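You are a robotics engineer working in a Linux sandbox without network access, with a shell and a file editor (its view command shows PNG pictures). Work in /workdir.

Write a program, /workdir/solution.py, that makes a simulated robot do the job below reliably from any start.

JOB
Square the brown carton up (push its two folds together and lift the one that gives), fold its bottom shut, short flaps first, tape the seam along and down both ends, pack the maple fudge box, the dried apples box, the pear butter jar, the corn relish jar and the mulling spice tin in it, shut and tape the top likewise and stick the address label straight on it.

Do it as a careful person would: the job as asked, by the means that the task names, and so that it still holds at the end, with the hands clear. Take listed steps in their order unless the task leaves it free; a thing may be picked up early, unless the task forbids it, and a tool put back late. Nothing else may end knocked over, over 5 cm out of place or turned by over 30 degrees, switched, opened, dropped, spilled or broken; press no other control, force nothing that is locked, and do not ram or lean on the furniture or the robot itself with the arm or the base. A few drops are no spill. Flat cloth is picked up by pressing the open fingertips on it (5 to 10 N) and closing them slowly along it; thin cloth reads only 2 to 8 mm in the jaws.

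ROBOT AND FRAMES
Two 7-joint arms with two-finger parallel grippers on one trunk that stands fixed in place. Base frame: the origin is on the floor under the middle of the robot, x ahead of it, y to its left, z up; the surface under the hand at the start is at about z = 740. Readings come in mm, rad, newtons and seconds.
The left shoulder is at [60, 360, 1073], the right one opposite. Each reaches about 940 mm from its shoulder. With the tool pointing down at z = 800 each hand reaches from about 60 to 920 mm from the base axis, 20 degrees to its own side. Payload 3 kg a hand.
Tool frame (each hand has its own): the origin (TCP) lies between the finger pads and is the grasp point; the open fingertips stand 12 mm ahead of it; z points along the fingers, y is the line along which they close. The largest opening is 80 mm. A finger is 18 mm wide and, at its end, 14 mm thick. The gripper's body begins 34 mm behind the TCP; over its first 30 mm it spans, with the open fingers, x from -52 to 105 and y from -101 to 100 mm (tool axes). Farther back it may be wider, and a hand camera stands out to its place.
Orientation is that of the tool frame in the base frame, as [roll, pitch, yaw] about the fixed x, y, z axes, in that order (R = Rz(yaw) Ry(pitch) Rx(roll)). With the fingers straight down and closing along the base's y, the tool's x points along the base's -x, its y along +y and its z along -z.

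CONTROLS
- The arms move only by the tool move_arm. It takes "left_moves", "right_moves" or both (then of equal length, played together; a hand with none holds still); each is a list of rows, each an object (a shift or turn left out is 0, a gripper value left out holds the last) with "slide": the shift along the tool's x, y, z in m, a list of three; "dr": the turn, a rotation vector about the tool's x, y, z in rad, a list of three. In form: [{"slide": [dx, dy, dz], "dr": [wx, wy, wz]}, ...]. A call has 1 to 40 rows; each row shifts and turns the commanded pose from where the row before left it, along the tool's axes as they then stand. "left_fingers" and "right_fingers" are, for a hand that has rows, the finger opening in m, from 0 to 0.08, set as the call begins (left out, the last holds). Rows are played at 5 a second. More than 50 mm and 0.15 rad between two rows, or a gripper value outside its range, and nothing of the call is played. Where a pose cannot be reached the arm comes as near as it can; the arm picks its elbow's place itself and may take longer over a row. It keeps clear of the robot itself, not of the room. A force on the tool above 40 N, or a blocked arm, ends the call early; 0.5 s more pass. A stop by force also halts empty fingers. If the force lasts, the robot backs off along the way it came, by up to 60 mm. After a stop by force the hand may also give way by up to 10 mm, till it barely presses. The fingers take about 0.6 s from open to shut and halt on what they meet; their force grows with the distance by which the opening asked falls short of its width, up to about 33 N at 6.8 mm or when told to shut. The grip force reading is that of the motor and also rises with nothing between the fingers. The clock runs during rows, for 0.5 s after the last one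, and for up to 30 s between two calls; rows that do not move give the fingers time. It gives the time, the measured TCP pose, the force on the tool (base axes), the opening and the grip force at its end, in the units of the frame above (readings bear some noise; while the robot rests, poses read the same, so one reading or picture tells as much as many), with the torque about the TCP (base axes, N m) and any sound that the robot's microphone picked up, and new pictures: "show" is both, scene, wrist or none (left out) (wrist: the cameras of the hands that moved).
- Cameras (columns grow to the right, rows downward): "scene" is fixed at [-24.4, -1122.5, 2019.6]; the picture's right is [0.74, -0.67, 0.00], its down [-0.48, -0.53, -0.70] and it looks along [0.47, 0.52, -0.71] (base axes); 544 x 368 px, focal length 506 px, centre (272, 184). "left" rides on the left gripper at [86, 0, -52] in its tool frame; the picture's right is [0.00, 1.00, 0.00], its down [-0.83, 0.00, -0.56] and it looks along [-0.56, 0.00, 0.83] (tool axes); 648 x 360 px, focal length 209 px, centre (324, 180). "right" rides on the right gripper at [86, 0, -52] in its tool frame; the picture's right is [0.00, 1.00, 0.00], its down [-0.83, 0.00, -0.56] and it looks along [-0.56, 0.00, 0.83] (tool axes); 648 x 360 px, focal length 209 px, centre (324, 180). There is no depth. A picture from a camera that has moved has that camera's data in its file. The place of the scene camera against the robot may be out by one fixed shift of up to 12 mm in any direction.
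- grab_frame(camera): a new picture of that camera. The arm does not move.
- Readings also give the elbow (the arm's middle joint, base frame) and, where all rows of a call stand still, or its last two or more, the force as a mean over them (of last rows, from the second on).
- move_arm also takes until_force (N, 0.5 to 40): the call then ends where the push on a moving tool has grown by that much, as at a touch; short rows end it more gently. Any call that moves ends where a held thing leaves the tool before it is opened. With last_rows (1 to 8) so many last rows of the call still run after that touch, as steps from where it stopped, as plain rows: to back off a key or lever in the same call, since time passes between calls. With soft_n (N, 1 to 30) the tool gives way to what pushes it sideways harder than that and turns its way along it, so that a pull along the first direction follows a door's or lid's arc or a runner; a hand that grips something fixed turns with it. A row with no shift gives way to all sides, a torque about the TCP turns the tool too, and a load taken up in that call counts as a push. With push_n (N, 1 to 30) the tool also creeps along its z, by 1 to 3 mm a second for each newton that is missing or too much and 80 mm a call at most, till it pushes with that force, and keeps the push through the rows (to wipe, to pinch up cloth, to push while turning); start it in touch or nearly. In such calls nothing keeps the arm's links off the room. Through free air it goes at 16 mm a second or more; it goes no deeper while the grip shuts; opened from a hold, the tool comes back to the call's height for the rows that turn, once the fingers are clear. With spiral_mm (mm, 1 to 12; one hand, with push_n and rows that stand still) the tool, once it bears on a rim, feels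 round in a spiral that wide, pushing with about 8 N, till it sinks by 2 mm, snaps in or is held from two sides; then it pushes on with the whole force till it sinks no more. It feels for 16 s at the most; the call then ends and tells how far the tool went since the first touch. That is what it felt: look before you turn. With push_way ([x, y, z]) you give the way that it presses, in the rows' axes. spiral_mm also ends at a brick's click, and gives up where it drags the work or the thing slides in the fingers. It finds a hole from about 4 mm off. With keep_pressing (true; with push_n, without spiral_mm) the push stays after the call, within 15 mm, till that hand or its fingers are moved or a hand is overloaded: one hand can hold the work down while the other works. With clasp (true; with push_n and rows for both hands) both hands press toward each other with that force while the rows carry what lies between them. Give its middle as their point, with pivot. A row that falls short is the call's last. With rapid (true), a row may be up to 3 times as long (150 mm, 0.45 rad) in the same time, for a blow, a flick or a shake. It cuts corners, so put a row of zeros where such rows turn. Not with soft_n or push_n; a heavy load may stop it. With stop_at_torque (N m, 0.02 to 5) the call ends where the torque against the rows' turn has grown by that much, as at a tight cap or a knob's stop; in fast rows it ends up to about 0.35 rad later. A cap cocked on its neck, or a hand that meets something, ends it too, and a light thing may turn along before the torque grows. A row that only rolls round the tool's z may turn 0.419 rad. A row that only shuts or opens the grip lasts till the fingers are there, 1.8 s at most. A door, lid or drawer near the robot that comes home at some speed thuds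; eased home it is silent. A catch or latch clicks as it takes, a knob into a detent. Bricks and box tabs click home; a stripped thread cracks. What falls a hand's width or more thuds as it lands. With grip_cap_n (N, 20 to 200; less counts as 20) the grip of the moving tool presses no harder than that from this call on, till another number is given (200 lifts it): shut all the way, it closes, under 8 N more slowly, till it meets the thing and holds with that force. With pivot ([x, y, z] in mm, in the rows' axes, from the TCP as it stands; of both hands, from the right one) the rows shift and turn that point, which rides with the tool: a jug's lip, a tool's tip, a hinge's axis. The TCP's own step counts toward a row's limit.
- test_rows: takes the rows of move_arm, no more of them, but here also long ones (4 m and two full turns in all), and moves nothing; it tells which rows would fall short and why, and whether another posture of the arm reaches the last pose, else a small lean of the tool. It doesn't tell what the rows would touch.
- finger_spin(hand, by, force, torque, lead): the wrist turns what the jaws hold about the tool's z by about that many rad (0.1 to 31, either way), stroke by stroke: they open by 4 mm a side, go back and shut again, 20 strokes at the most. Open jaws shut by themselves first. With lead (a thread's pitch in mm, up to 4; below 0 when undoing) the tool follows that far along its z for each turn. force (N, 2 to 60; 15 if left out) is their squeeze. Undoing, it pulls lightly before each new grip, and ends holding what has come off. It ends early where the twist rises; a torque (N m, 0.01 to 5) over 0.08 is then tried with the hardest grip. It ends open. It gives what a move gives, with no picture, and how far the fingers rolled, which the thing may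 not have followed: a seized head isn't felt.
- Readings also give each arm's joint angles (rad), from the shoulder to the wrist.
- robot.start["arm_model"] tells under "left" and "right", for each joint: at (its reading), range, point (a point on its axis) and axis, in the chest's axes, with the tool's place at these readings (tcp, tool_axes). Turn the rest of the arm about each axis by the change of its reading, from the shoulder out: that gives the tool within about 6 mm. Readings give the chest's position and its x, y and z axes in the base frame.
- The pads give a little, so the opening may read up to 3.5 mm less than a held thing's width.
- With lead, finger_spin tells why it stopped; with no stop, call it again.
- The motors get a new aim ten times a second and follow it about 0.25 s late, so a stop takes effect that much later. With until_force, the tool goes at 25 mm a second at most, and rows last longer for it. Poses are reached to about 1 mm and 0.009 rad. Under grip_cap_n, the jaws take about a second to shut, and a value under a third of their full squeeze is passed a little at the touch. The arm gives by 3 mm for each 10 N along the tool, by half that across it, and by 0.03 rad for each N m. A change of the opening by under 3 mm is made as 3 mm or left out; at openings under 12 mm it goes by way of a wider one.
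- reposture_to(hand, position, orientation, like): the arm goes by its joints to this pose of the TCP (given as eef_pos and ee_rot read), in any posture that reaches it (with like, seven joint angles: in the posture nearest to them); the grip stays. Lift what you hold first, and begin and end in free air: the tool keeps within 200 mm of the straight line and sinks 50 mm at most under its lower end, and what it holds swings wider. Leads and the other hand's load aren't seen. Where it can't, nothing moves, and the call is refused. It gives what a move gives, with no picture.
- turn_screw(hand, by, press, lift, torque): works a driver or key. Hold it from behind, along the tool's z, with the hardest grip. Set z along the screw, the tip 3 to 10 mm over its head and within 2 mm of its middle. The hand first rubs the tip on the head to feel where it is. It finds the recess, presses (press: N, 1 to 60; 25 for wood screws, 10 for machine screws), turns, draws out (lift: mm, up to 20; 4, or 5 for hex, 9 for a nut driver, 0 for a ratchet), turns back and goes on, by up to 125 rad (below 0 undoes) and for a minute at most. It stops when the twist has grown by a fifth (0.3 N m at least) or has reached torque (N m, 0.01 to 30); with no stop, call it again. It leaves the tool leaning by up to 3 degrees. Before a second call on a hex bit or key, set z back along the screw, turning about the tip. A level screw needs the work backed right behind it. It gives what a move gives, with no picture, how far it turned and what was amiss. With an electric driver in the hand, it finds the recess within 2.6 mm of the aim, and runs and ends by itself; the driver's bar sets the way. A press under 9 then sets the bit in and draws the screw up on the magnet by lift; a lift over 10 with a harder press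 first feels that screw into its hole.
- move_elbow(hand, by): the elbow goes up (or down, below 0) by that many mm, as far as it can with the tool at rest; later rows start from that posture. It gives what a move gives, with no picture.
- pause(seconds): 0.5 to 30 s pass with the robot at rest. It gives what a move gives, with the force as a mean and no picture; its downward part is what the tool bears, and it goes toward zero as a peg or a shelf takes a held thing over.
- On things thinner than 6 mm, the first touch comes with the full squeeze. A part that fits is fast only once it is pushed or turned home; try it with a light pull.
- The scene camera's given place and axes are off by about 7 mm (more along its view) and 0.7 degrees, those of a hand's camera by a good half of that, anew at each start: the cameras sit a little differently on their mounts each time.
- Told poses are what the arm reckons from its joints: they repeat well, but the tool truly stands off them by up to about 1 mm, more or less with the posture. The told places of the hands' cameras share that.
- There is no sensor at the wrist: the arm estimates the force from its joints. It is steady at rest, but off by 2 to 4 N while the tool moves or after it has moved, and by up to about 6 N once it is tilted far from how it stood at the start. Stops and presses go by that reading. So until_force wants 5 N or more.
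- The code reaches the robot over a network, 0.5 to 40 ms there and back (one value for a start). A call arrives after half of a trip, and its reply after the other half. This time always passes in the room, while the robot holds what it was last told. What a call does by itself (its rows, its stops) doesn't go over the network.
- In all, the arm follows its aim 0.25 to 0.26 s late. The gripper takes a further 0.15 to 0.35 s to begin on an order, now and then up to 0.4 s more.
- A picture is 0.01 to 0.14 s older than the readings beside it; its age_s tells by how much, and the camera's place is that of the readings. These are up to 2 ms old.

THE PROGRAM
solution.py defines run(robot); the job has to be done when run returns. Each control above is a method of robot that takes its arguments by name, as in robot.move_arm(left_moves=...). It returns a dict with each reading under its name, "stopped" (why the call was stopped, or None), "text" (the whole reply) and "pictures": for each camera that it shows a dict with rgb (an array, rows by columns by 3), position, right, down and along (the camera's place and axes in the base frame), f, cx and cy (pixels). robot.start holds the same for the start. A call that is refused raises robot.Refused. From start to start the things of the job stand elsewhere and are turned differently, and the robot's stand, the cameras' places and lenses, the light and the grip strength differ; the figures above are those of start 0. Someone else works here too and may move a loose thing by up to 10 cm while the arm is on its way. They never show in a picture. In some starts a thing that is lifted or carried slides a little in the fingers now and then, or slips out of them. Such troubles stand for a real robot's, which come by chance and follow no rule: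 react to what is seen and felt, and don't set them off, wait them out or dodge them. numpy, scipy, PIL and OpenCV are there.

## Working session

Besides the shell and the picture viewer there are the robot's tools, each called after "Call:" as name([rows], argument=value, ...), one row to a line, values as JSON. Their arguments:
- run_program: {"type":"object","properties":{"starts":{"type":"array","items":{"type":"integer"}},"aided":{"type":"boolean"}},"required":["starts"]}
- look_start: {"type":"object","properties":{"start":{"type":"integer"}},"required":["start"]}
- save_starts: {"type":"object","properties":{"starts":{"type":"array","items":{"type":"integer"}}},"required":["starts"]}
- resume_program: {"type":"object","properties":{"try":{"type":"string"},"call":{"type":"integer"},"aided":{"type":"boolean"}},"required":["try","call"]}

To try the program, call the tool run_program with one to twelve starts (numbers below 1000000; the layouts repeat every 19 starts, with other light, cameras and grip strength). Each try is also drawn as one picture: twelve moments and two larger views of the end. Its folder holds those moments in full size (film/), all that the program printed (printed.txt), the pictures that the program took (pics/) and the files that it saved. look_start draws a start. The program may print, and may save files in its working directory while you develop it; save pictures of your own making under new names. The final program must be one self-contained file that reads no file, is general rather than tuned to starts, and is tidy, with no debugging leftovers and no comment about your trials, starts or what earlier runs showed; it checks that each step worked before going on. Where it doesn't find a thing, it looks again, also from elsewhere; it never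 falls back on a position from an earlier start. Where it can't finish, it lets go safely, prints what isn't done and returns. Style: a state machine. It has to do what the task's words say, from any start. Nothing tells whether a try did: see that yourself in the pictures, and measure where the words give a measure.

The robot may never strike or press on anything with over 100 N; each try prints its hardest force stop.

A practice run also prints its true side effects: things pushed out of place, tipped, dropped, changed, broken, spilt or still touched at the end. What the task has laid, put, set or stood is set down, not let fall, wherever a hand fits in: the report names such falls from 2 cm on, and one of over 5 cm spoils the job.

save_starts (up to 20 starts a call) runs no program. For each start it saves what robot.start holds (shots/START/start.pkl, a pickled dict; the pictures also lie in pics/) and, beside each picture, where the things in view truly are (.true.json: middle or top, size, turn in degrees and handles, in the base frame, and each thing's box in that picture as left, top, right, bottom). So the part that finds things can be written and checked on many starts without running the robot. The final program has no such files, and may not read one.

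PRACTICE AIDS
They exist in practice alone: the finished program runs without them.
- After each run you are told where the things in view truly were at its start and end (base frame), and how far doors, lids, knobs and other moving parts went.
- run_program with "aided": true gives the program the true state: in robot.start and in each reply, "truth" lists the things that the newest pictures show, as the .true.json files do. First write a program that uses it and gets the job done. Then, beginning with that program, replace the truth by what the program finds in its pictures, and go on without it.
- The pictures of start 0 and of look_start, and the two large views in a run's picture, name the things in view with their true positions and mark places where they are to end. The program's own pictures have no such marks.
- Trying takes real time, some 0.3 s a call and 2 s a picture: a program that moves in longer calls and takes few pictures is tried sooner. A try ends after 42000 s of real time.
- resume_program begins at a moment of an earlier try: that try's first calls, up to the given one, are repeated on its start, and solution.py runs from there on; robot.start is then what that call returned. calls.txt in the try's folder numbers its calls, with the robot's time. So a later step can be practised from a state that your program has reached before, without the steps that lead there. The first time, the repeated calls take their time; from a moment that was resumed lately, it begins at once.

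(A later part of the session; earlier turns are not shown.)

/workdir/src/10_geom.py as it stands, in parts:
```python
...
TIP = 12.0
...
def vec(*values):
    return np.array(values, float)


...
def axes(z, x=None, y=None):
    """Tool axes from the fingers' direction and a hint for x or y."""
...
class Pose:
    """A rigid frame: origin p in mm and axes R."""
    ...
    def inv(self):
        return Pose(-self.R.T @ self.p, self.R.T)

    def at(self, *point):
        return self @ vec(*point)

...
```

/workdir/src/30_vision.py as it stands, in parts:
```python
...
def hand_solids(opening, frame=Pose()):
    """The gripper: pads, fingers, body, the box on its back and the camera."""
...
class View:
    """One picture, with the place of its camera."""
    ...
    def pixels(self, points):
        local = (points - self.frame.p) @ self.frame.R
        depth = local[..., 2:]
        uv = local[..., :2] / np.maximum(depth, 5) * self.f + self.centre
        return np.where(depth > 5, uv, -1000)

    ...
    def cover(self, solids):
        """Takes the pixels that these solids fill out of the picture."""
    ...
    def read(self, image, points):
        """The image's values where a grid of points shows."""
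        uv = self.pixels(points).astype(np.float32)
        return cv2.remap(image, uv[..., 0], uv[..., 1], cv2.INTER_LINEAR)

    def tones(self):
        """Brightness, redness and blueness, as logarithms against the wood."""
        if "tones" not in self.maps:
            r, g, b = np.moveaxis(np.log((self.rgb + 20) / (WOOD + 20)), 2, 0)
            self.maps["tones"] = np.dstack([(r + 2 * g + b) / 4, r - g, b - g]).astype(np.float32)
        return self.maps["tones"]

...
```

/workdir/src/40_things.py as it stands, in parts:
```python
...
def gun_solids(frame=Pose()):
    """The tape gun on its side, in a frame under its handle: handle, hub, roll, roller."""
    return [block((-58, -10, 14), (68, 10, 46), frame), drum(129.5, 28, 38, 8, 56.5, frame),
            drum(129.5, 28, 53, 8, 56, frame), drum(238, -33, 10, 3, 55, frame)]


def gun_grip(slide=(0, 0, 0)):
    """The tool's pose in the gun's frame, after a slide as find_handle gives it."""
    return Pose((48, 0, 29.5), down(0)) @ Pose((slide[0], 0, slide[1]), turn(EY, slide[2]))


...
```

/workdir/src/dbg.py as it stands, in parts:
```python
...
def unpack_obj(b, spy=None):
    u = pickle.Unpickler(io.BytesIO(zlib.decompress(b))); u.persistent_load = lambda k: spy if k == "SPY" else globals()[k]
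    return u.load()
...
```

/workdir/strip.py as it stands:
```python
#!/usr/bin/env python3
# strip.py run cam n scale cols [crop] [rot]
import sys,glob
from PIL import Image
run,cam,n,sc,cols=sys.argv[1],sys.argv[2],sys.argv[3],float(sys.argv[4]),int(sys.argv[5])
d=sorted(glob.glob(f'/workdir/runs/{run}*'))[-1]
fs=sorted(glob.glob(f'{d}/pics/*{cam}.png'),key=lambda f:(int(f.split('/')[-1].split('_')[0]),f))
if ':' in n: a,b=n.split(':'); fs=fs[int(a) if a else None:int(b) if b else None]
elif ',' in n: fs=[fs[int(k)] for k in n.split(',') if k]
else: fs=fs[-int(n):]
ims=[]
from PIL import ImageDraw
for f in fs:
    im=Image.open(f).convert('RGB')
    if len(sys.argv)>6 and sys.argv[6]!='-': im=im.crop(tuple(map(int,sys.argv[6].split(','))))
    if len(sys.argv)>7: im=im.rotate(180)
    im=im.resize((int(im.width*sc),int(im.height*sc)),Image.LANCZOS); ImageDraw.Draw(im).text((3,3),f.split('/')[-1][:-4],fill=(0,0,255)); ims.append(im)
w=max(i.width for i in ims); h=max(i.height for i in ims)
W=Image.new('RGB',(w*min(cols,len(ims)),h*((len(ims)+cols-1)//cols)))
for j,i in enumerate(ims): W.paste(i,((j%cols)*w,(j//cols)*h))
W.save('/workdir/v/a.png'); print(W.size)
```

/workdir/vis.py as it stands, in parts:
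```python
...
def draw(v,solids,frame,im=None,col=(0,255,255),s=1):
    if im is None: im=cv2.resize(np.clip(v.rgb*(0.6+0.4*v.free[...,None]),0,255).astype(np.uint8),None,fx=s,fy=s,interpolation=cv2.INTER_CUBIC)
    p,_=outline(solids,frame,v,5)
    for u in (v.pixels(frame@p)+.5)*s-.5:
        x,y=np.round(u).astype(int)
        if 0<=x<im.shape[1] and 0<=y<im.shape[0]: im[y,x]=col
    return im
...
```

```bash
cd /workdir; cat runs/060_start9/log.txt | cut -c1-200
```

```text
== long_flaps #113 t=0
  #114 t=246 L[ 648  -31 1050] e[-0.   0.4  0.2] F[0.1 0.7 0.3] w80.1 R[ 598 -293 1038] e[ 1.  -0.4  0.7] F[-2.2 -1.  -0.9] w70.0 
 >#116 see_carton [634.  -73.1] 163.0 sk88 [ 0 56  0 59] true [  2.5  73.9 131. ] yaw+0 tilt90 fb0 ft0 kb0 kt0 kw93 lb55 lw86 rb56 rw86 sc0.49 2.3s
  #117 t=250 L[647 -33 995] e[0.5 0.1 0.1] F[1.5 1.2 2.1] w80.1 R[ 627 -191 1003] e[ 0.3  0.5 -0.4] F[-2.5  0.9 -0.6] w70.0 
  #118 t=252 L[646 -33 935] e[-0.1 -0.4  2.1] F[-0.1  1.5  5.9] w79.7 
  #119 t=253 R[ 631 -176 1004] e[-0.5  0.  -0.2] F[-2.6 -0.9 -1.8] w70.0 
    flaps fb0 ft0 kb0 kt0 kw92 lb93 lw87 rb91 rw87 [ -5.7  73.5 131. ] yaw-1 tilt90
  #123 t=254 R[ 636 -161 1004] e[-0.5  0.   0.6] F[-1.  -3.   0.9] w70.0 
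    flaps fb4 ft0 kb0 kt0 kw92 lb93 lw87 rb91 rw87 [ -5.7  73.5 131. ] yaw-1 tilt90
  #127 t=256 R[ 640 -148  997] e[-0.5 -1.9  2.1] F[-1.6 -5.   7.7] w70.2 
    flaps fb14 ft0 kb0 kt1 kw92 lb93 lw87 rb91 [ -5.4  72.5 131. ] yaw-1 tilt90
  #131 t=257 R[ 644 -137  986] e[-0.4 -1.7  2.4] F[-3.3 -4.3  8.2] w70.0 
    flaps fb28 ft0 kb0 kt1 kw92 lb93 lw87 [ -6.4  72.3 131. ] yaw-1 tilt90
  #135 t=258 R[ 646 -128  974] e[-0.3 -0.5  3.1] F[-0.4 -2.   7.5] w70.0 
    flaps fb44 ft0 kb0 kt1 kw92 lw87 [ -5.4  72.5 131. ] yaw-1 tilt90
  #139 t=260 R[ 647 -125  958] e[-0.8 -0.8  1.6] F[-2.6 -1.5  5.5] w70.0 
    flaps fb63 ft0 kb0 kt1 kw92 lw87 [ -5.4  72.5 131. ] yaw-1 tilt90
  #143 t=261 R[ 647 -125  946] e[-0.5 -0.2  2.8] F[-1.2 -0.1  6.6] w70.0 
    flaps fb79 ft0 kb0 kt1 kw92 lw87 [ -5.4  72.5 131. ] yaw-1 tilt90
  #147 t=262 R[ 647 -125  939] e[-0.4  0.7  4.7] F[-0.4  0.  12.9] w70.0 
    flaps fb88 kb0 kt1 kw92 lw87 [ -5.7  73.5 131. ] yaw-1 tilt90
  #151 t=264 L[ 646  -33 1060] e[-0.3  0.2 -0.2] F[0.7 2.2 0.4] w80.1 
  #152 t=268 L[ 595    3 1004] e[ 0.3 -0.1  1.2] F[2.9 0.2 1.4] w80.1 
  #153 t=272 L[574 -65 946] e[-0.9 -2.5  4.6] F[ 0.7 -1.8  7.9] w79.6 
  #154 t=274 R[ 625 -195  942] e[-0.9  0.7 -0.1] F[-0.4  0.8 -0.1] w70.0 
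  #155 t=274 L[574 -65 944] e[-0.9 -2.4 10.1] F[-1.1  0.7 18.6] w79.1 
  #156 t=279 R[ 723 -225 1058] e[ 0.   0.6 -0.2] F[-2.  -0.4 -1.4] w80.1 
 >#158 see_carton [645.2 -72.7] 161.8 sk88 [85 90 90 90] true [  3.6  76.3 131. ] yaw+0 tilt90 fb86 ft0 kb90 kw92 lb89 lw87 rb89 sc0.49 2.5s
   (72 s)
== tape #158 t=279
  #159 t=286 R[ 540 -480 1061] e[-0.4 -0.2  1.4] F[-0.4 -1.4  0.6] w80.1 
  #160 t=287 repose R[ 539 -480 1061] e[-0.2  0.5 -0.7] F[-0.9 -1.4  0.4] w80.1 
  #161 t=289 R[ 728 -606  919] e[ 0.3  0.8 -1.2] F[-0.7 -0.8  0.9] w55.1 
 >#162 see_gun [ 683.  -626.5] 20.4 true [ 1.5  1.1 29. ] yaw+1 tilt0 sc0.75 0.7s
  #163 t=292 R[ 728 -610  836] e[ 0.6 -0.1  1.3] F[-0.5 -2.8  0.4] w55.1 
 >#164 see_gun [ 681.7 -627.4] 20.4 true [ 3.   1.4 29. ] yaw+1 tilt0 sc0.76 0.7s
  #165 t=296 R[ 726 -612  769] e[-0.5 -1.3 -0.4] F[-1.6 -0.5  1.6] w55.1 
  #166 t=298 R[ 726 -612  769] e[-0.5 -1.  -0.9] F[-2.4 -1.8  1. ] w21.9 
 >#167 handle [ 3.1 -8.2 -3.4] true [44.  -0.1 -0.3] yaw-0 tilt0
  #168 t=300 R[ 726 -612  799] e[-0.5 -1.2 -0.1] F[-1.5 -0.6 -5. ] w21.9 
 >#169 handle [ 1.7 -7.8 -1.7] true [44.3 -0.8 -0.4] yaw-0 tilt0
  #170 t=304 R[ 651 -521 1060] e[ 0.9 -1.4 -0.2] F[ 0.1 -0.4 -3.4] w21.9 
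  #171 t=309 R[ 650 -521 1061] e[ 0.4 -0.7  0.7] F[-2.2 -0.2 -5.5] w21.9 
 >#172 handle [-23.4  -6.9  -1.3] true [44.4 -0.  -0.3] yaw+0 tilt75
  #173 t=313 R[ 651 -522 1060] e[ 0.9 -2.   0.5] F[-1.1 -1.5 -5.1] w21.9 
 >#174 handle [-2.4 -8.4 -4.4] true [43.9 -0.2 -0.4] yaw+0 tilt0
  #175 t=317 R[ 732 -610  840] e[-0.3 -1.  -0.2] F[-0.2 -1.2 -3.9] w21.9 
 >#176 handle [ 2.2 -9.  -3.1] true [44.2  0.1 -0.1] yaw-0 tilt1
  #177 t=318 R[ 728 -610  786] e[0.7 0.2 1.3] F[-1.3 -1.7  1.7] w21.9 
  #178 t=320 R[ 728 -610  787] e[ 0.5  0.3 17.5] F[-2.1 -1.2 -0.8] w21.8 stopped in row 4 (right hand): the force on the tool changed by as much as was asked; the commanded pose now lies on the row's 
  #179 t=321 R[ 728 -610  786] e[-0.1  0.  -0.6] F[-1.3 -1.5  1.6] w54.7 
  #180 t=323 R[ 727 -610  859] e[-0.6  0.5 -1.1] F[-0.5 -1.8 -0.1] w54.7 
  #181 t=324 R[ 727 -610  920] e[ 0.1  0.3 -0.3] F[-1.3 -0.8 -0.5] w54.7 
 >#182 see_gun [ 683.8 -627.8] 20.2 true [ 1.4  0.3 29. ] yaw+1 tilt0 sc0.75 0.7s
  #183 t=327 R[ 729 -611  834] e[ 0.1 -0.2 -0.7] F[-1.4 -1.4  0.2] w54.7 
 >#184 see_gun [ 682.6 -628.2] 20.1 true [ 2.7  0.3 29. ] yaw+1 tilt0 sc0.76 0.7s
  #185 t=331 R[ 727 -612  770] e[-0.5 -0.2  0.7] F[-0.7 -1.2  2. ] w54.7 
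  #186 t=333 R[ 727 -612  770] e[-0.9 -0.2  0.6] F[-1.  -1.5  3.4] w21.9 
 >#187 handle [ 0.5 -9.8 -2.5] true [44.3  0.4  1.3] yaw-0 tilt0
  #188 t=334 R[ 727 -612  799] e[-0.9  0.1 -0.3] F[-0.7 -1.5 -4.2] w21.9 
 >#189 handle [-0.8 -9.7 -1.3] true [44.4 -0.4  1.4] yaw+0 tilt0
  #190 t=339 R[ 650 -519 1060] e[0.1 0.8 0.5] F[-1.2 -0.8 -4.9] w21.9 
  #191 t=344 R[ 651 -520 1061] e[0.6 0.5 1.1] F[-1.1  0.4 -4. ] w21.9 
 >#192 handle [-25.2  -6.8  -0.9] true [44.6 -0.   0.6] yaw-0 tilt75
  #193 t=349 R[ 650 -520 1061] e[-0.2  0.5  0.8] F[-0.7 -1.2 -5. ] w21.9 
 >#194 handle [  3.6 -11.5  -4.5] true [43.8 -0.3  0.8] yaw-0 tilt0
  #195 t=352 R[ 725 -612  842] e[0.3 1.1 0.3] F[-0.9  0.4 -3.4] w21.9 
 >#196 handle [  2.9 -11.4  -1.9] true [44.2 -1.   1.1] yaw-0 tilt2
  #197 t=354 R[ 724 -613  786] e[-1.1 -0.7  0.2] F[ 0.3 -1.9 -4.9] w21.9 
  #198 t=355 R[ 724 -613  770] e[-1.  -0.4  0.4] F[-1.  -1.8 -2.1] w21.9 
  #199 t=357 R[ 725 -613  770] e[-0.4 -0.8 -0.1] F[-1.5 -1.4 -0.2] w55.1 
  #200 t=359 R[ 724 -614  860] e[-1.  -1.2 -0.3] F[-1.1 -1.   0.2] w55.1 
  #201 t=360 R[ 727 -613  920] e[-0.6 -1.3  0. ] F[-1.8 -1.3 -0.5] w55.1 
 >#202 see_gun [ 682.2 -630.2] 19.7 true [ 2.2  0.6 29. ] yaw+0 tilt0 sc0.75 0.7s
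  #203 t=363 R[ 727 -614  835] e[-0.2 -0.3 -0.1] F[-0.2  0.1  0.3] w55.1 
 >#204 see_gun [ 680.9 -631.1] 19.7 true [ 3.6  0.9 29. ] yaw+0 tilt0 sc0.76 0.7s
  #205 t=367 R[ 727 -615  770] e[ 0.6 -0.2  0. ] F[-0.1 -1.   0.8] w55.1 
  #206 t=369 R[ 727 -614  769] e[ 0.8  0.8 -0.2] F[-3.6 -1.1  7.7] w21.9 
 >#207 handle [ 2.  -9.1 -4.1] true [44.4  0.1  0.2] yaw+0 tilt0
  #208 t=370 R[ 726 -615  799] e[-0.   0.2 -0.4] F[-1.4 -1.1 -4.6] w21.9 
 >#209 handle [ 1.1 -8.9 -4.4] true [44.8 -0.2  0.1] yaw+0 tilt0
  #210 t=375 R[ 650 -519 1059] e[-0.3  0.8 -0.6] F[-1.6 -1.  -4.2] w21.9 
  #211 t=380 R[ 650 -519 1060] e[ 0.1  1.1 -0.3] F[-1.5  0.9 -4. ] w21.9 
 >#212 handle [-25.4  -6.2  -1.6] true [45.1  0.3 -0.2] yaw+0 tilt75
  #213 t=384 R[ 650 -518 1059] e[-0.1  2.1 -0.6] F[ 0.6 -1.  -5.1] w21.9 
 >#214 handle [ 1.2 -9.8 -3. ] true [44.9 -0.2  0.1] yaw+0 tilt0
  #215 t=388 R[ 728 -614  840] e[1.  0.3 0.1] F[-0.3  0.2 -2.2] w21.9 
 >#216 handle [-1.9 -9.5 -2.7] true [45.6 -0.3 -0. ] yaw+0 tilt1
  #217 t=389 R[ 729 -613  785] e[-1.1  0.4 -0.3] F[-1.8  0.2 -3.1] w21.9 
  #218 t=391 R[ 729 -614  769] e[-0.5  0.2  0.5] F[-2.2 -1.5  0.7] w21.9 
  #219 t=392 R[ 730 -613  769] e[-0.   0.8 -0.3] F[-1.7 -0.9  0.8] w55.1 
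  #220 t=394 R[ 729 -613  860] e[-0.6  0.3 -0.4] F[-0.3 -0.4  0.8] w55.1 
  #221 t=396 R[ 726 -615  920] e[0.2 0.3 0.4] F[-0.5  0.4  0.6] w55.1 
 >#222 see_gun [ 686.3 -629.8] 19.1 true [ 0.9  0.6 29. ] yaw+1 tilt0 sc0.76 0.8s
  #223 t=398 R[ 731 -614  834] e[-0.6  0.  -1.2] F[ 0.  -0.9 -0.6] w55.1 
 >#224 see_gun [ 685.1 -630.7] 19.3 true [ 2.4  1.  29. ] yaw+1 tilt0 sc0.76 0.7s
  #225 t=402 R[ 730 -615  770] e[-0.2 -0.   0. ] F[-0.9  0.4  2.4] w55.1 
  #226 t=404 R[ 730 -615  770] e[ 0.  -0.2  0.3] F[-0.7  0.4  0.9] w21.9 
 >#227 handle [-2.  -8.6 -2.2] true [44.9 -0.2  1. ] yaw-0 tilt0
  #228 t=406 R[ 730 -615  800] e[-0.2 -0.   0. ] F[-1.7 -2.2 -5.5] w21.9 
 >#229 handle [-0.9 -8.9 -1.9] true [45.8 -0.1  0.8] yaw-0 tilt0
  #230 t=410 R[ 688 -564  962] e[ 38.4 -44.3 -98. ] F[-0.4 -0.2  0.7] w0.0 heard: thud | stopped in row 14 (right hand): the held thing left the tool; the commanded pose is now the measured one
   (263 s)
== give_up #230 t=410
   (0 s)
```

```bash
cd /workdir; ls runs/060_start9/pics | grep right.png | tail -32 | tr '\n' ' '; rm -f v/a.png; python3 strip.py 060 right -26,-25,-24,-23 0.9 2
```

```text
158_right.png 162_right.png 166_right.png 170_right.png 174_right.png 178_right.png 187_right.png 191_right.png 193_right.png 197_right.png 199_right.png 202_right.png 205_right.png 207_right.png 213_right.png 215_right.png 219_right.png 221_right.png 224_right.png 227_right.png 229_right.png 235_right.png 237_right.png 241_right.png 243_right.png 246_right.png 248_right.png 250_right.png 257_right.png 259_right.png 262_right.png 264_right.png (1166, 648)
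```

View /workdir/v/a.png

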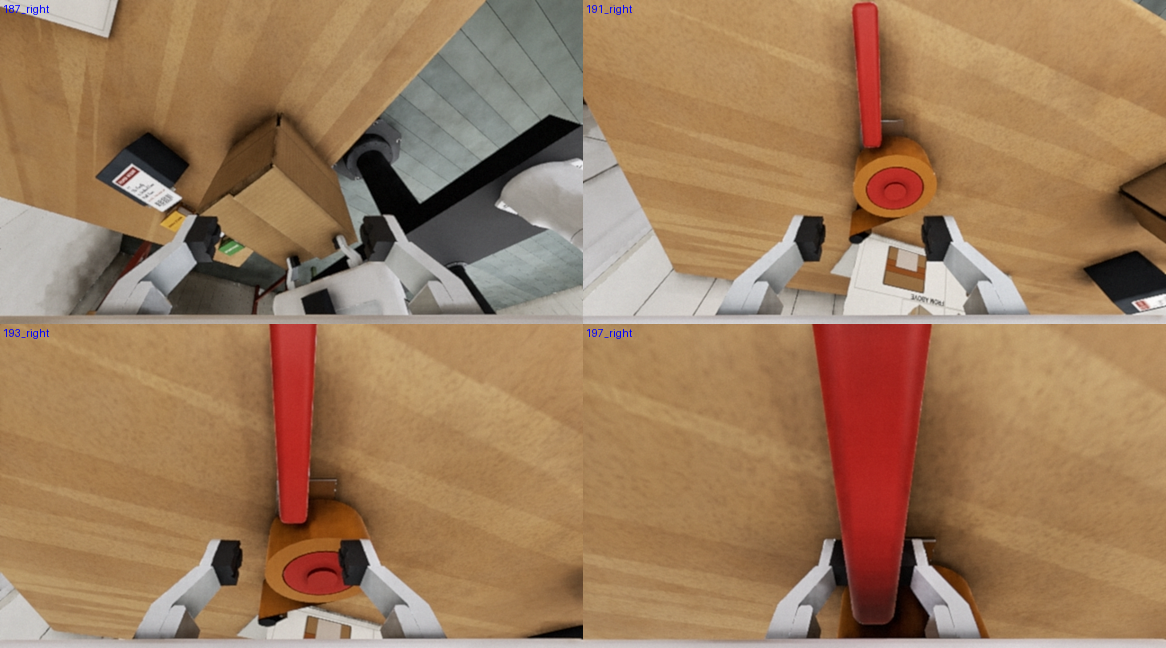

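```bash
cd /workdir; rm -f v/a.png; python3 strip.py 060 right -23,-22,-21,-20,-15,-14 1.3 6 230,0,420,360
```

```text
(1482, 468)
```

View /workdir/v/a.png

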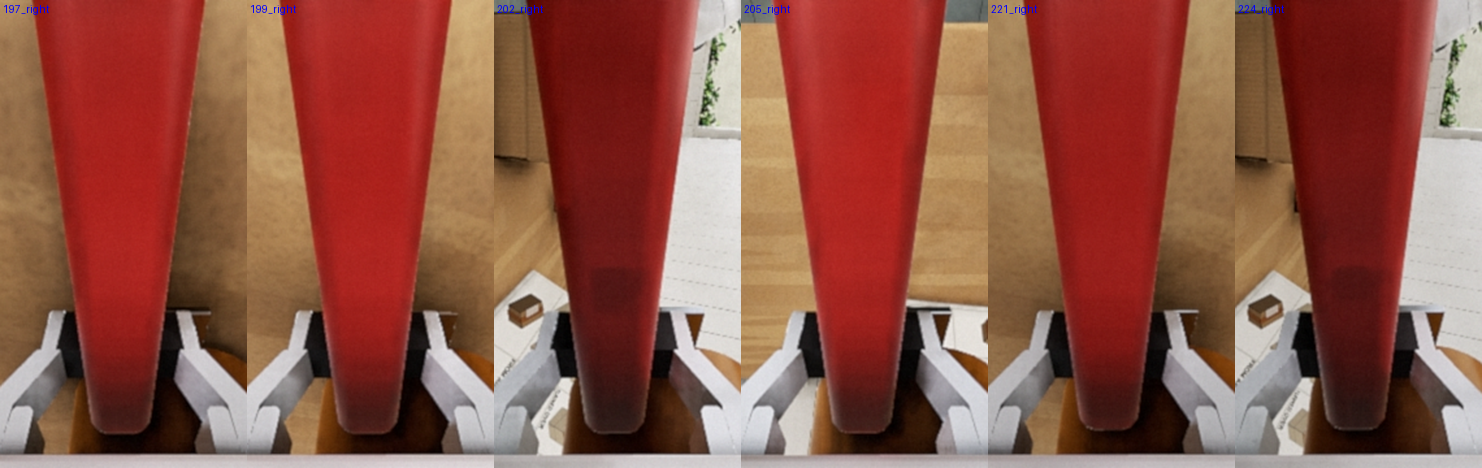

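```bash
cd /workdir; sed -n 75,322p src/30_vision.py
```

```text
def hand_solids(opening, frame=Pose()):
    """The gripper: pads, fingers, body, the box on its back and the camera."""
    half = opening / 2
    parts = [((-10, s * half, -12), (10, s * (half + 15), 12)) for s in (1, -1)]
    parts += [((-11, s * half, -25), (11, s * (half + 21), -12)) for s in (1, -1)]
    parts += [((-11, s * half, -38), (11, s * (half + 28), -25)) for s in (1, -1)]
    parts += [((-18, -102, -58), (18, 102, -36)), ((-31, -102, -102), (31, 102, -58)),
              ((-52, -15, -82), (-28, 15, -48)), ((75, -16, -106), (112, 16, -52))]
    return [block(low, high, frame) for low, high in parts]


# ---------------------------------------------------------------- pictures

WOOD = vec(205, 155, 95)
WAYS = 12


class View:
    """One picture, with the place of its camera."""

    def __init__(self, picture, mount=Pose(), gain=1.0):
        R = np.column_stack([picture[key] for key in ("right", "down", "along")])
        self.frame = Pose(picture["position"], Rotation.from_matrix(R).as_matrix()) @ mount
        self.f, self.centre = picture["f"], vec(picture["cx"], picture["cy"]) - 0.5
        self.rgb = np.asarray(picture["rgb"], np.float32) * np.float32(gain)
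        self.free = np.zeros(self.rgb.shape[:2], np.uint8)
        self.free[2:-2, 2:-2] = 1
        self.maps = {}

    def pixels(self, points):
        local = (points - self.frame.p) @ self.frame.R
        depth = local[..., 2:]
        uv = local[..., :2] / np.maximum(depth, 5) * self.f + self.centre
        return np.where(depth > 5, uv, -1000)

    def rays(self, uv):
        local = np.c_[(uv - self.centre) / self.f, np.ones(len(uv))]
        return local / np.linalg.norm(local, axis=1, keepdims=True) @ self.frame.R.T

    def cover(self, solids):
        """Takes the pixels that these solids fill out of the picture."""
        for solid in solids:
            uv = self.pixels(solid.wire)
            uv = np.clip(uv[uv[:, 0] != -1000], -5000, 5000)
            if len(uv) > 2:
                hull = cv2.convexHull(uv.astype(np.int32))
                cv2.fillConvexPoly(self.free, hull, 0)
                cv2.polylines(self.free, [hull], True, 0, 7)

    def read(self, image, points):
        """The image's values where a grid of points shows."""
        uv = self.pixels(points).astype(np.float32)
        return cv2.remap(image, uv[..., 0], uv[..., 1], cv2.INTER_LINEAR)

    def tones(self):
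        """Brightness, redness and blueness, as logarithms against the wood."""
        if "tones" not in self.maps:
            r, g, b = np.moveaxis(np.log((self.rgb + 20) / (WOOD + 20)), 2, 0)
            self.maps["tones"] = np.dstack([(r + 2 * g + b) / 4, r - g, b - g]).astype(np.float32)
        return self.maps["tones"]

    def edge_maps(self, spread):
        """For each direction, how clearly an edge runs within spread pixels."""
        if spread not in self.maps:
            if spread:
                size = np.ones((2 * spread + 1,) * 2, np.uint8)
                maps = [cv2.GaussianBlur(cv2.dilate(m, size), (0, 0), 0.6 * spread)
                        for m in self.edge_maps(0)]
            else:
                steps = np.array([self.steps(math.pi * k / WAYS) for k in range(WAYS)])
                clear = np.maximum(steps - 0.6 * np.roll(steps, WAYS // 2, 0), 0)
                maps = np.tanh(np.log1p(clear / (3 * np.median(steps) + 0.002)) / 2) * self.free
            self.maps[spread] = np.array(maps, np.float32)
        return self.maps[spread]

    def steps(self, angle):
        x, y = np.meshgrid(np.arange(-6, 7), np.arange(-6, 7))
        along = x * math.cos(angle) + y * math.sin(angle)
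        across = y * math.cos(angle) - x * math.sin(angle)
        kernel = across * np.exp(-along ** 2 / 12 - across ** 2 / 1.3)
        change = cv2.filter2D(self.tones(), -1, kernel / (kernel * across).sum())
        return np.sqrt(change ** 2 @ np.float32([1, 2, 2]))


def table_grid(xs, ys, z):
    x, y = np.meshgrid(xs, ys, indexing="ij")
    return np.dstack([x, y, np.full(x.shape, z)]).astype(float)


# ---------------------------------------------------------------- camera mounts

PAD_MIDDLE = vec(0, 5.2, 1.7)


def find_pads(views, guesses):
    """The middles of the black pads: what stays dark in all of a hand's pictures."""
    brightest = np.max([view.rgb.max(2) for view in views], 0)
    dark = ndimage.binary_opening(brightest < 0.42 * np.median(brightest), iterations=2)
    labels, count = ndimage.label(ndimage.binary_fill_holes(dark))
    blobs = [np.argwhere(labels == i + 1)[:, ::-1] for i in range(count)]
    middles = [blob.mean(0) for blob in blobs if 800 < len(blob) < 2800]
    found = [[m for m in middles if np.linalg.norm(m - guess) < 45] for guess in guesses]
    return np.vstack(found) if all(len(near) == 1 for near in found) else None


def table_features(view):
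    """Corner features of the table top, rectified so that they match between views."""
    grid = table_grid(np.arange(450, 1150), np.arange(-850, 450), TABLE + 15)
    grey = view.read(np.clip(view.rgb.mean(2), 0, 255), grid).astype(np.uint8)
    free = view.read(cv2.erode(view.free, np.ones((9, 9), np.uint8)), grid)
    keys, codes = cv2.SIFT_create(2500, contrastThreshold=0.015).detectAndCompute(grey, free)
    spots = np.array([(450 + key.pt[1], key.pt[0] - 850, TABLE + 15) for key in keys])
    return spots.reshape(-1, 3), codes


def matched_rays(views):
    """For each two views, their indices and the rays (camera axes) to features in both."""
    features = [table_features(view) for view in views]
    for i, j in itertools.combinations(range(len(views)), 2):
        (a, a_codes), (b, b_codes) = features[i], features[j]
        if min(len(a), len(b)) < 10:
            continue
        near = (spatial.distance.cdist(a, b) < 60).astype(np.uint8)
        matches = [m[0] for m in cv2.BFMatcher().knnMatch(a_codes, b_codes, 2, mask=near)
                   if len(m) == 2 and m[0].distance < min(260, 0.7 * m[1].distance)]
        if matches:
            spots = a[[m.queryIdx for m in matches]], b[[m.trainIdx for m in matches]]
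            yield [(k, views[k].rays(views[k].pixels(p)) @ views[k].frame.R)
                   for k, p in zip((i, j), spots)]


def find_mounts(shots):
    """How the hands' cameras truly sit against their told places, or None.

    shots holds (hand, view, tool pose, opening). The pads fix where a camera is,
    features seen from two places fix how it is turned.
    """
    views = [shot[1] for shot in shots]
    pads = {}
    for hand in HANDS:
        own = [shot for shot in shots if shot[0] == hand]
        _, view, tool, opening = own[0]
        places = tool @ ((PAD_MIDDLE + (0, opening / 2, 0)) * np.array([(1, -1, 1), (1, 1, 1)]))
        seen = find_pads([shot[1] for shot in own], view.pixels(places))
        if seen is None:
            return None
        pads[hand] = view, places, seen
    pairs = list(matched_rays(views))

    def mounts_of(x):
        return {hand: Pose(v[:3], Rotation.from_rotvec(np.radians(v[3:])).as_matrix())
                for hand, v in zip(HANDS, x.reshape(2, 6))}

    def misfit(x):
        mounts = mounts_of(x)
        frames = [view.frame @ mounts[hand] for hand, view, _, _ in shots]
        parts = [x / np.tile([10, 10, 10, 0.3, 0.3, 0.3], 2)]
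        for hand, (view, places, seen) in pads.items():
            local = (view.frame @ mounts[hand]).inv() @ places
            parts.append(4 * (local[:, :2] / local[:, 2:] * view.f + view.centre - seen).ravel())
        for (i, a_rays), (j, b_rays) in pairs:
            normal = np.cross(a_rays @ frames[i].R.T, b_rays @ frames[j].R.T)
            gap = normal @ (frames[j].p - frames[i].p) / np.linalg.norm(normal, axis=1)
            parts.append(np.sign(gap) * np.sqrt(0.3 * np.log1p((gap / tolerance) ** 2)))
        return np.concatenate(parts)

    x = np.zeros(12)
    for tolerance in (20, 3, 1):
        x = optimize.least_squares(misfit, x).x
    return mounts_of(x)


# ---------------------------------------------------------------- fitting shapes

def outline(solids, frame, view, spacing, screens=()):
    """The visible edge points of a shape, in its own frame, and their ways in the picture."""
    eye = frame.inv() @ view.frame.p
    points, ways = map(np.vstack, zip(*(solid.edges(eye, spacing) for solid in solids)))
    shown = np.ones(len(points), bool)
    for solid in (*solids, *screens):
        shown &= ~solid.hides(eye, points)
    points, ways = points[shown], ways[shown]
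    run = view.pixels(frame @ (points + ways)) - view.pixels(frame @ points)
    return points, np.round(np.arctan2(run[:, 1], run[:, 0]) * WAYS / math.pi).astype(int) % WAYS


def support(view, points, ways, spread):
    """Edge strength at rows of points, and which of them are in sight."""
    maps = view.edge_maps(spread)
    height, width = view.free.shape
    uv = np.clip(view.pixels(points), 0, (width - 1, height - 1)).astype(np.float32)
    u, v = uv[..., 0], uv[..., 1]
    strength = cv2.remap(maps.reshape(-1, width), u, v + np.float32(ways * height), cv2.INTER_LINEAR)
    sight = cv2.remap(view.free, u, v, cv2.INTER_NEAREST)
    return strength * sight, sight


def edge_score(solids, frame, views, spacing=6.0, screens=(), spread=0):
    """Mean edge strength on the shape's outline, and the length of it that is in sight."""
    total = count = 0.0
    for view in views:
        points, ways = outline(solids, frame, view, spacing, screens)
        if len(points):
            strength, sight = support(view, (frame @ points)[None], ways, spread)
            total, count = total + strength.sum(), count + sight.sum()
    return total / max(count, 1), count * spacing


def best_places(solids, frame, views, reach, step, turns, spread, spacing, keep=1):
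    """The level places within reach of a frame where the shape's edges show best."""
    offsets = np.arange(-reach, reach + step / 2, step)
    shifts = table_grid(offsets, offsets, 0).reshape(-1, 1, 3)
    scores = np.zeros((len(turns), len(shifts)))
    for row, degrees in zip(scores, turns):
        turned = frame.swung(frame.p, EZ, degrees)
        count = np.full(len(shifts), 10.0)
        for view in views:
            points, ways = outline(solids, turned, view, spacing)
            if len(points):
                strength, sight = support(view, turned @ points + shifts, ways, spread)
                row += strength.sum(1)
                count += sight.sum(1)
        row /= np.maximum(count, 0.85 * count[len(shifts) // 2])
    cube = scores.reshape(len(turns), len(offsets), len(offsets))
    peaks = np.flatnonzero(cube == ndimage.maximum_filter(cube, 3))
    peaks = peaks[np.argsort(-scores.flat[peaks])][:keep]
    return [frame.swung(frame.p, EZ, turns[k // len(shifts)]).moved(shifts[k % len(shifts), 0])
            for k in peaks]


def fit(solids, frame, views, reach, swing, spacing=6.0, keep=4):
    """Searches reach mm and swing degrees round a frame; gives the best frame and its score."""
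    radius = max(np.linalg.norm(solid.corners[:, :2], axis=1).max() for solid in solids)
    per_mm = math.degrees(1 / radius)

    def turns(span, step):
        return np.arange(-math.ceil(span / step), math.ceil(span / step) + 1) * step

    step = 3.0 if reach < 50 else 5.0
    results = []
    for place in best_places(solids, frame, views, math.ceil(reach / step) * step, step,
                             turns(swing, 1.5 * step * per_mm), 2, 2 * spacing, keep):
        for fine, spread in ((1.25, 1), (0.4, 0)):
            span = min(swing, 4 * fine * per_mm)
            place, = best_places(solids, place, views, 4 * fine, fine,
                                 turns(span, 1.34 * fine * per_mm), spread, spacing)
        results.append((place, edge_score(solids, place, views, spacing)[0]))
    return max(results, key=lambda result: result[1])
```

```bash
cd /workdir; cat vis.py | head -60; cat runs/060_start9/pics/197_right.json; grep -l "in hand" runs/*/printed.txt
```

```text
import glob,pickle,time,sys
from PIL import Image
for f in sorted(glob.glob('/workdir/src/[1-4]*.py')): exec(compile(open(f).read(),f,'exec'))
np.set_printoptions(precision=1,suppress=True,linewidth=200)
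def mk(p,m=Pose(),g=1):
    v=View(p,m,g); v.cover(hand_solids(p['width'],Pose(*p['tool']))[:6]); return v
def survey(f):
    d=pickle.load(open(f,'rb')); out=[]
    mounts=find_mounts([(p['hand'],mk(p),Pose(*p['tool']),p['width']) for p in d['views']])
    for h in HANDS:
        P=[v for v in d['views'] if v['hand']==h]; V=[mk(p) for p in P]
        grid=table_grid(np.arange(600,900,6.),np.arange(-500,250,6.),TABLE)
        cols=[np.median(v.read(v.rgb,grid)[v.read(v.free,grid)>0],0) for v in V]
        out+=[mk(p,mounts[h],WOOD/np.median(cols,0)) for p in P]
    return out,d,mounts
def draw(v,solids,frame,im=None,col=(0,255,255),s=1):
    if im is None: im=cv2.resize(np.clip(v.rgb*(0.6+0.4*v.free[...,None]),0,255).astype(np.uint8),None,fx=s,fy=s,interpolation=cv2.INTER_CUBIC)
    p,_=outline(solids,frame,v,5)
    for u in (v.pixels(frame@p)+.5)*s-.5:
        x,y=np.round(u).astype(int)
        if 0<=x<im.shape[1] and 0<=y<im.shape[0]: im[y,x]=col
    return im
def save(ims,cols):
    ims=list(ims); ims+=[ims[0]*0]*(-len(ims)%cols)
    Image.fromarray(np.vstack([np.hstack(ims[k:k+cols]) for k in range(0,len(ims),cols)])).save('/workdir/v/a.png')
{"position": [646.3, -642.1, 821.8], "right": [-0.3488, 0.9372, -0.001], "down": [0.7769, 0.2897, 0.5589], "along": [0.5241, 0.1942, -0.8292], "f": 209.4, "cx": 324.0, "cy": 180.0, "age_s": 0.04}runs/041_start9/printed.txt
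runs/043_start9/printed.txt
runs/044_start9/printed.txt
runs/054_start9/printed.txt
```

```bash
cd /workdir; cat > rv.py <<'EOF'
# helpers to replay pictures of a run offline
import glob, json, sys
from PIL import Image
for f in sorted(glob.glob('/workdir/src/[0-9]*.py')) + ['/workdir/src/dbg.py']: exec(compile(open(f).read(), f, 'exec'))
exec(open('/workdir/vis.py').read().split("def draw(")[1].join(["def draw(", ""]))
CAM = Pose((86, 0, -52), axes((-0.56, 0, 0.83), (0, 1, 0)))
def rundir(r): return sorted(glob.glob('/workdir/runs/%s*' % r))[0]
def ck(r, which='*'): return unpack_obj(open(sorted(glob.glob(rundir(r) + '/ck_%s*.bin' % which), key=lambda f: int(f.split('ck_')[1].split('_')[0]))[-1], 'rb').read())
def pics(r, cam='*'): return sorted(glob.glob(rundir(r) + '/pics/*_%s.png' % cam), key=lambda f: (int(f.split('/')[-1].split('_')[0]), f))
def load(f, job=None, opening=80):
    p = json.load(open(f[:-3] + 'json')); p['rgb'] = np.array(Image.open(f).convert('RGB')); hand = f.split('_')[-1][:-4]
    raw = View(p); tool = raw.frame @ CAM.inv()
    v = View(p, job.eyes.mount[hand], job.eyes.gain[hand]) if job else raw
    v.cover(hand_solids(opening, tool)[:8]); v.tool = tool; v.name = f.split('/')[-1][:-4]
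    return v
EOF
python3 - <<'EOF'
exec(open('/workdir/rv.py').read())
job=ck('060')
def find_handle(view, tool):
    red = np.tanh((view.tones()[..., 1] - 0.55) * 5)
    red[int(view.pixels(tool.at(10, 0, TIP))[1]):] = 0
    handle = gun_solids()[0].wire
    steps = view.steps(0)
    def misfit(slide):
        uv = view.pixels(tool @ gun_grip(slide).inv() @ handle)
        hull = cv2.convexHull((np.clip(uv[uv[:, 0] != -1000], -3000, 3000) * 16).astype(np.int32))
        mask = cv2.fillConvexPoly(np.zeros(red.shape, np.uint8), hull, 255, cv2.LINE_AA, 4)
        return -float((mask * red).sum())
    first = min((vec(z, pitch) for z in range(-30, 9, 3) for pitch in (-10, 0, 10)), key=lambda v: misfit((0,*v)))
    options = {"initial_simplex": first + 3 * np.eye(3, 2), "xatol": 0.1, "fatol": np.inf}
    z,p=optimize.minimize(lambda v: misfit((0,*v)), first, method="Nelder-Mead", options=options).x
    xs=np.arange(-20,30,0.5)
    end=np.array([[(68,y,46) for y in np.linspace(-6,6,7)]])
    sc=[np.min(view.read(steps.astype(np.float32), tool@gun_grip((x,z,p)).inv()@end)) for x in xs]
    k=int(np.argmax(sc))
    return vec(xs[k],z,p), sc[k], [round(float(s),2) for s in sc[::4]], view.pixels(tool@gun_grip((xs[k],z,p)).inv()@end)[0,3]
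for f in pics('060','right')[-23:]:
    v=load(f,job,22)
    if (v.tones()[50:200,324,1]>0.55).mean()>0.8 and (v.tones()[50,300:350,1]>0.55).mean()>0.9: print(v.name,*find_handle(v,v.tool))
EOF
```

```text
197_right [16.5 -4.3 -0.9] 0.37071675 [0.02, 0.02, 0.02, 0.01, 0.02, 0.02, 0.02, 0.02, 0.02, 0.01, 0.01, 0.01, 0.01, 0.01, 0.02, 0.02, 0.05, 0.12, 0.35, 0.23, 0.03, 0.04, 0.05, 0.04, 0.04] [322.5 333.4]
199_right [18.5 -4.9 -1.2] 0.29761466 [0.02, 0.02, 0.02, 0.01, 0.01, 0.01, 0.02, 0.02, 0.03, 0.01, 0.01, 0.01, 0.01, 0.02, 0.01, 0.01, 0.02, 0.04, 0.1, 0.27, 0.23, 0.05, 0.03, 0.05, 0.06] [322.5 333.2]
202_right [29.5 -7.1 -2.6] 0.36541164 [0.01, 0.0, 0.02, 0.02, 0.02, 0.01, 0.02, 0.02, 0.01, 0.01, 0.01, 0.02, 0.02, 0.01, 0.01, 0.01, 0.02, 0.01, 0.01, 0.01, 0.01, 0.02, 0.07, 0.1, 0.28] [322.6 333.7]
205_right [28.5 -7.1 -2.7] 0.32773775 [0.01, 0.01, 0.02, 0.02, 0.02, 0.03, 0.02, 0.02, 0.02, 0.01, 0.02, 0.02, 0.01, 0.01, 0.01, 0.01, 0.02, 0.01, 0.01, 0.01, 0.02, 0.02, 0.06, 0.13, 0.27] [322.6 333. ]
207_right [22.  -5.6 -1.9] 0.42556596 [0.03, 0.03, 0.02, 0.02, 0.02, 0.02, 0.02, 0.02, 0.02, 0.02, 0.02, 0.01, 0.01, 0.01, 0.02, 0.01, 0.02, 0.02, 0.03, 0.11, 0.15, 0.43, 0.17, 0.03, 0.02] [322.5 333.1]
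215_right [ -1.  -66.7   2.3] 0.31023726 [0.01, 0.01, 0.0, 0.0, 0.01, 0.01, 0.0, 0.01, 0.07, 0.21, 0.2, 0.06, 0.03, 0.04, 0.03, 0.03, 0.02, 0.01, 0.01, 0.01, 0.01, 0.02, 0.02, 0.01, 0.0] [322.7 223.6]
219_right [17.5 -5.6 -1. ] 0.4011917 [0.03, 0.03, 0.01, 0.02, 0.02, 0.02, 0.01, 0.01, 0.01, 0.01, 0.01, 0.01, 0.02, 0.02, 0.01, 0.01, 0.04, 0.1, 0.26, 0.32, 0.03, 0.04, 0.04, 0.04, 0.04] [322.5 331. ]
221_right [18.5 -6.  -1. ] 0.3335371 [0.03, 0.02, 0.02, 0.02, 0.02, 0.02, 0.02, 0.01, 0.01, 0.01, 0.01, 0.02, 0.01, 0.02, 0.01, 0.01, 0.01, 0.05, 0.1, 0.31, 0.1, 0.03, 0.06, 0.04, 0.05] [322.5 330.9]
224_right [17.5 -6.1 -0.5] 0.37306136 [0.01, 0.01, 0.01, 0.02, 0.01, 0.01, 0.01, 0.01, 0.02, 0.01, 0.01, 0.01, 0.01, 0.01, 0.01, 0.01, 0.02, 0.1, 0.14, 0.35, 0.08, 0.06, 0.07, 0.06, 0.05] [322.5 330.5]
227_right [29.  -8.4 -2.6] 0.3137309 [0.02, 0.02, 0.01, 0.02, 0.02, 0.03, 0.04, 0.03, 0.02, 0.01, 0.02, 0.01, 0.01, 0.01, 0.01, 0.01, 0.02, 0.01, 0.01, 0.01, 0.01, 0.03, 0.13, 0.09, 0.29] [322.6 330.8]
229_right [19.5 -6.4 -1.5] 0.446596 [0.03, 0.03, 0.02, 0.02, 0.01, 0.02, 0.01, 0.01, 0.02, 0.01, 0.02, 0.01, 0.01, 0.01, 0.02, 0.01, 0.01, 0.02, 0.1, 0.13, 0.4, 0.06, 0.04, 0.05, 0.04] [322.5 330.1]
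237_right [ -0.5 -66.8   2.2] 0.32406974 [0.01, 0.01, 0.01, 0.0, 0.0, 0.0, 0.0, 0.0, 0.05, 0.19, 0.25, 0.07, 0.04, 0.04, 0.04, 0.03, 0.02, 0.02, 0.02, 0.01, 0.02, 0.01, 0.02, 0.01, 0.0] [322.7 224. ]
241_right [17.  -5.1 -1.5] 0.4623676 [0.02, 0.02, 0.02, 0.01, 0.02, 0.02, 0.02, 0.02, 0.01, 0.01, 0.01, 0.01, 0.01, 0.01, 0.02, 0.02, 0.04, 0.1, 0.29, 0.34, 0.07, 0.04, 0.05, 0.06, 0.06] [322.5 331.1]
243_right [20.5 -6.  -1.9] 0.39172313 [0.03, 0.03, 0.02, 0.02, 0.02, 0.02, 0.02, 0.02, 0.01, 0.02, 0.01, 0.01, 0.01, 0.01, 0.01, 0.02, 0.01, 0.02, 0.1, 0.13, 0.38, 0.24, 0.08, 0.05, 0.04] [322.5 331.2]
246_right [26.  -7.3 -2.7] 0.46557182 [0.01, 0.01, 0.02, 0.02, 0.0, 0.01, 0.02, 0.02, 0.01, 0.02, 0.02, 0.01, 0.01, 0.01, 0.01, 0.01, 0.01, 0.01, 0.01, 0.01, 0.02, 0.1, 0.14, 0.47, 0.32] [322.6 331. ]
248_right [29.5 -7.9 -3.2] 0.39422294 [0.01, 0.01, 0.01, 0.02, 0.02, 0.02, 0.03, 0.03, 0.02, 0.02, 0.02, 0.02, 0.01, 0.02, 0.01, 0.01, 0.01, 0.01, 0.01, 0.01, 0.0, 0.01, 0.06, 0.11, 0.13] [322.6 331. ]
250_right [21.5 -6.2 -2.2] 0.4351771 [0.03, 0.03, 0.02, 0.02, 0.02, 0.02, 0.01, 0.02, 0.01, 0.02, 0.01, 0.0, 0.01, 0.01, 0.01, 0.01, 0.01, 0.02, 0.03, 0.11, 0.14, 0.39, 0.11, 0.03, 0.05] [322.6 331. ]
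259_right [  0.5 -66.3   1.9] 0.34203357 [0.01, 0.0, 0.0, 0.01, 0.01, 0.01, 0.0, 0.01, 0.02, 0.15, 0.34, 0.14, 0.03, 0.05, 0.04, 0.03, 0.03, 0.02, 0.02, 0.01, 0.01, 0.02, 0.03, 0.0, 0.01] [322.7 225.1]
262_right [15.  -5.5 -1. ] 0.41681144 [0.02, 0.02, 0.02, 0.02, 0.02, 0.02, 0.02, 0.01, 0.01, 0.01, 0.01, 0.01, 0.02, 0.01, 0.01, 0.05, 0.13, 0.3, 0.34, 0.06, 0.03, 0.04, 0.05, 0.04, 0.04] [322.5 329.4]
264_right [15.5 -5.7 -0.9] 0.4191343 [0.02, 0.02, 0.02, 0.02, 0.02, 0.01, 0.02, 0.01, 0.01, 0.01, 0.01, 0.0, 0.01, 0.01, 0.01, 0.03, 0.13, 0.18, 0.42, 0.1, 0.05, 0.05, 0.04, 0.03, 0.03] [322.5 329.4]
```

```bash
cd /workdir; for r in 041 043 044 054; do echo == $r; grep -n -B1 -A2 "in hand" runs/${r}_start9/printed.txt | cut -c1-220; done; grep -n "def gt" -A6 ex.py base0.py e*.py | head -12 | cut -c1-220; grep -il "left the tool" runs/*/printed.txt runs/*/log.txt
```

```text
== 041
8-#6 up [-122.3    2.2   -5.5] [-3.9  0.8 -7.6] [ 1.   0.7 17.7] 21.9
9:     gun in hand [-46.1  17.4  -0.3]
10-   rip
11-#8 (-116, 8, -20) [-116.7   -0.1    8.5] [-2.7  1.2 -4.8] [ 0.9  0.4 17.9] 21.9
--
20-#14 (-10, 12, -10) [-6.9 -0.2 15.6] [-1.9  0.8  1.6] [-0.   0.3 17.4] 21.9
21:     gun in hand [-46.9  17.7   0.1]
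22-  #16 scene []
23-  #17 left []
== 043
5-      rb[ 763 -152  923] lb[571 -58 923] kb[704 -38 927] fb[ 631 -173  927]
6:     gun in hand [-43.1  17.8  24.3]
7-#34 wall [-125.7    0.8  -56.3] [-7.   1.3 -3.9] [ 2.3 -1.5 19.2] 23.1
8-#36 half [-8.9 -0.3 13.5] [-0.2  2.2 -2.3] [ 1.4 -1.1 18.1] 21.8
== 044
2-B [ 667.5 -105.5  740. ] 153.91440022171858
3:in hand [-43.7  16.9   0.9]
4:     gun in hand [-43.3  17.1   0.9]
5-#18 wall [-119.6   -0.7  -52.4] [-1.6  1.4 -4.2] [ 1.6 -1.3 18.6] 21.9
6-#20 half [-9.2 -0.8 14.6] [-0.5  1.7 -5.5] [ 1.2 -1.2 18.4] 21.9
== 054
1:in hand [-44.1  17.1  -0.2]
2:     gun in hand [-44.7  17.1  -0.7]
3-   rip
4-#14 bear [-117.  -52.] [-119.8  -52.4] 2.8 [-1.1 -1.7 -5.1] 21.9
ex.py:59:def gt(b):
ex.py-60-    b.picture(RIGHT); t=b.seen.get('red tape gun')
ex.py-61-    if t: say('     gun in hand',b.pose(RIGHT).inv()@vec(*t['centre']))
--
ex.py:59:def gt(b):
ex.py-60-    b.picture(RIGHT); t=b.seen.get('red tape gun')
ex.py-61-    if t: say('     gun in hand',b.pose(RIGHT).inv()@vec(*t['centre']))
runs/060_start9/printed.txt
runs/060_start9/log.txt
```

```bash
cd /workdir; python3 - <<'EOF'
exec(open('/workdir/rv.py').read())
job=ck('060')
def fh(view, tool, thr):
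    sides = np.array([[(x, y, 46) for x in range(-28, 20, 2) for y in (-10, 10)]])
    end = np.array([[(68, y, 46) for y in range(-6, 7, 2)]])
    def along(image, points, slide): return view.read(np.float32(image), tool @ gun_grip((*slide,0)).inv() @ points)
    if thr:
        red=np.tanh((view.tones()[..., 1] - thr) * 5)
        z=max(np.arange(-30,8,0.1), key=lambda z:(along(red,sides*(1,0.96,1),(0,z))-along(red,sides*(1,1.04,1),(0,z))).sum())
    else:
        st=np.sqrt(view.steps(math.pi/2))
        z=max(np.arange(-30,8,0.1), key=lambda z:along(st,sides,(0,z)).sum())
    st=view.steps(0)
    x=max(np.arange(-25,35,0.5), key=lambda x: along(st,end,(x,z)).min())
    return vec(x,z,along(st,end,(x,z)).min())
for f in pics('060','right')[-23:]:
    v=load(f,job,22)
    if (v.tones()[50:200,324,1]>0.55).mean()>0.8 and (v.tones()[50,280:370,1]>0.55).mean()>0.9: print(v.name,*[fh(v,v.tool,t) for t in (0,0.25,0.4)])
print(pics('043','right'))
for f in pics('043','right')+pics('054','right'):
    v=load(f,job,22)
    if (v.tones()[50:200,324,1]>0.55).mean()>0.8: print(v.name,*[fh(v,v.tool,t) for t in (0,0.25,0.4)])
EOF
```

```text
197_right [25.5 -1.4  0.8] [24.  -0.9  0.7] [28.  -2.2  0.8]
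199_right [28.5 -2.3  0.7] [27.  -1.9  0.7] [29.  -2.5  0.7]
202_right [29.5 -2.7  0.7] [29.5 -2.7  0.7] [31.  -3.1  0.7]
205_right [30.5 -2.6  0.6] [30.  -2.4  0.6] [31.5 -2.9  0.6]
207_right [29.5 -2.3  0.6] [28.  -1.9  0.6] [30.  -2.5  0.6]
219_right [30.  -2.8  0.7] [27.5 -2.1  0.7] [32.5 -3.5  0.7]
221_right [34.  -3.7  0.7] [32.  -3.1  0.7] [34.  -3.7  0.7]
224_right [34.5 -4.2  0.7] [34.5 -4.1  0.7] [34.5 -4.5  0.5]
227_right [34.5 -4.   0.5] [34.  -3.6  0.6] [34.5 -4.3  0.4]
229_right [34.  -3.7  0.6] [32.  -3.1  0.6] [34.  -3.7  0.6]
241_right [27.  -1.8  0.8] [24.5 -1.1  0.8] [29.  -2.5  0.8]
243_right [29.5 -2.6  0.7] [27.5 -2.   0.7] [30.5 -2.9  0.7]
246_right [30.5 -2.9  0.7] [30.5 -2.9  0.7] [31.5 -3.3  0.8]
248_right [31.  -2.7  0.6] [30.5 -2.6  0.6] [32.  -3.1  0.6]
250_right [29.5 -2.4  0.7] [29.  -2.2  0.7] [31.  -2.8  0.7]
262_right [29.5 -2.7  0.7] [26.5 -1.7  0.7] [31.5 -3.3  0.7]
264_right [33.  -3.7  0.7] [31.  -3.1  0.7] [32.5 -3.6  0.7]
['/workdir/runs/043_start9/pics/171_right.png', '/workdir/runs/043_start9/pics/182_right.png']
182_right [ -5.5 -23.1   0.3] [ -7.  -22.1   0.3] [ -6.  -22.7   0.3]
372_right [26.  -1.5  0.7] [25.5 -1.4  0.7] [28.  -2.1  0.7]
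377_right [27.  -1.5  0.4] [26.5 -1.3  0.4] [29.  -2.1  0.4]
```

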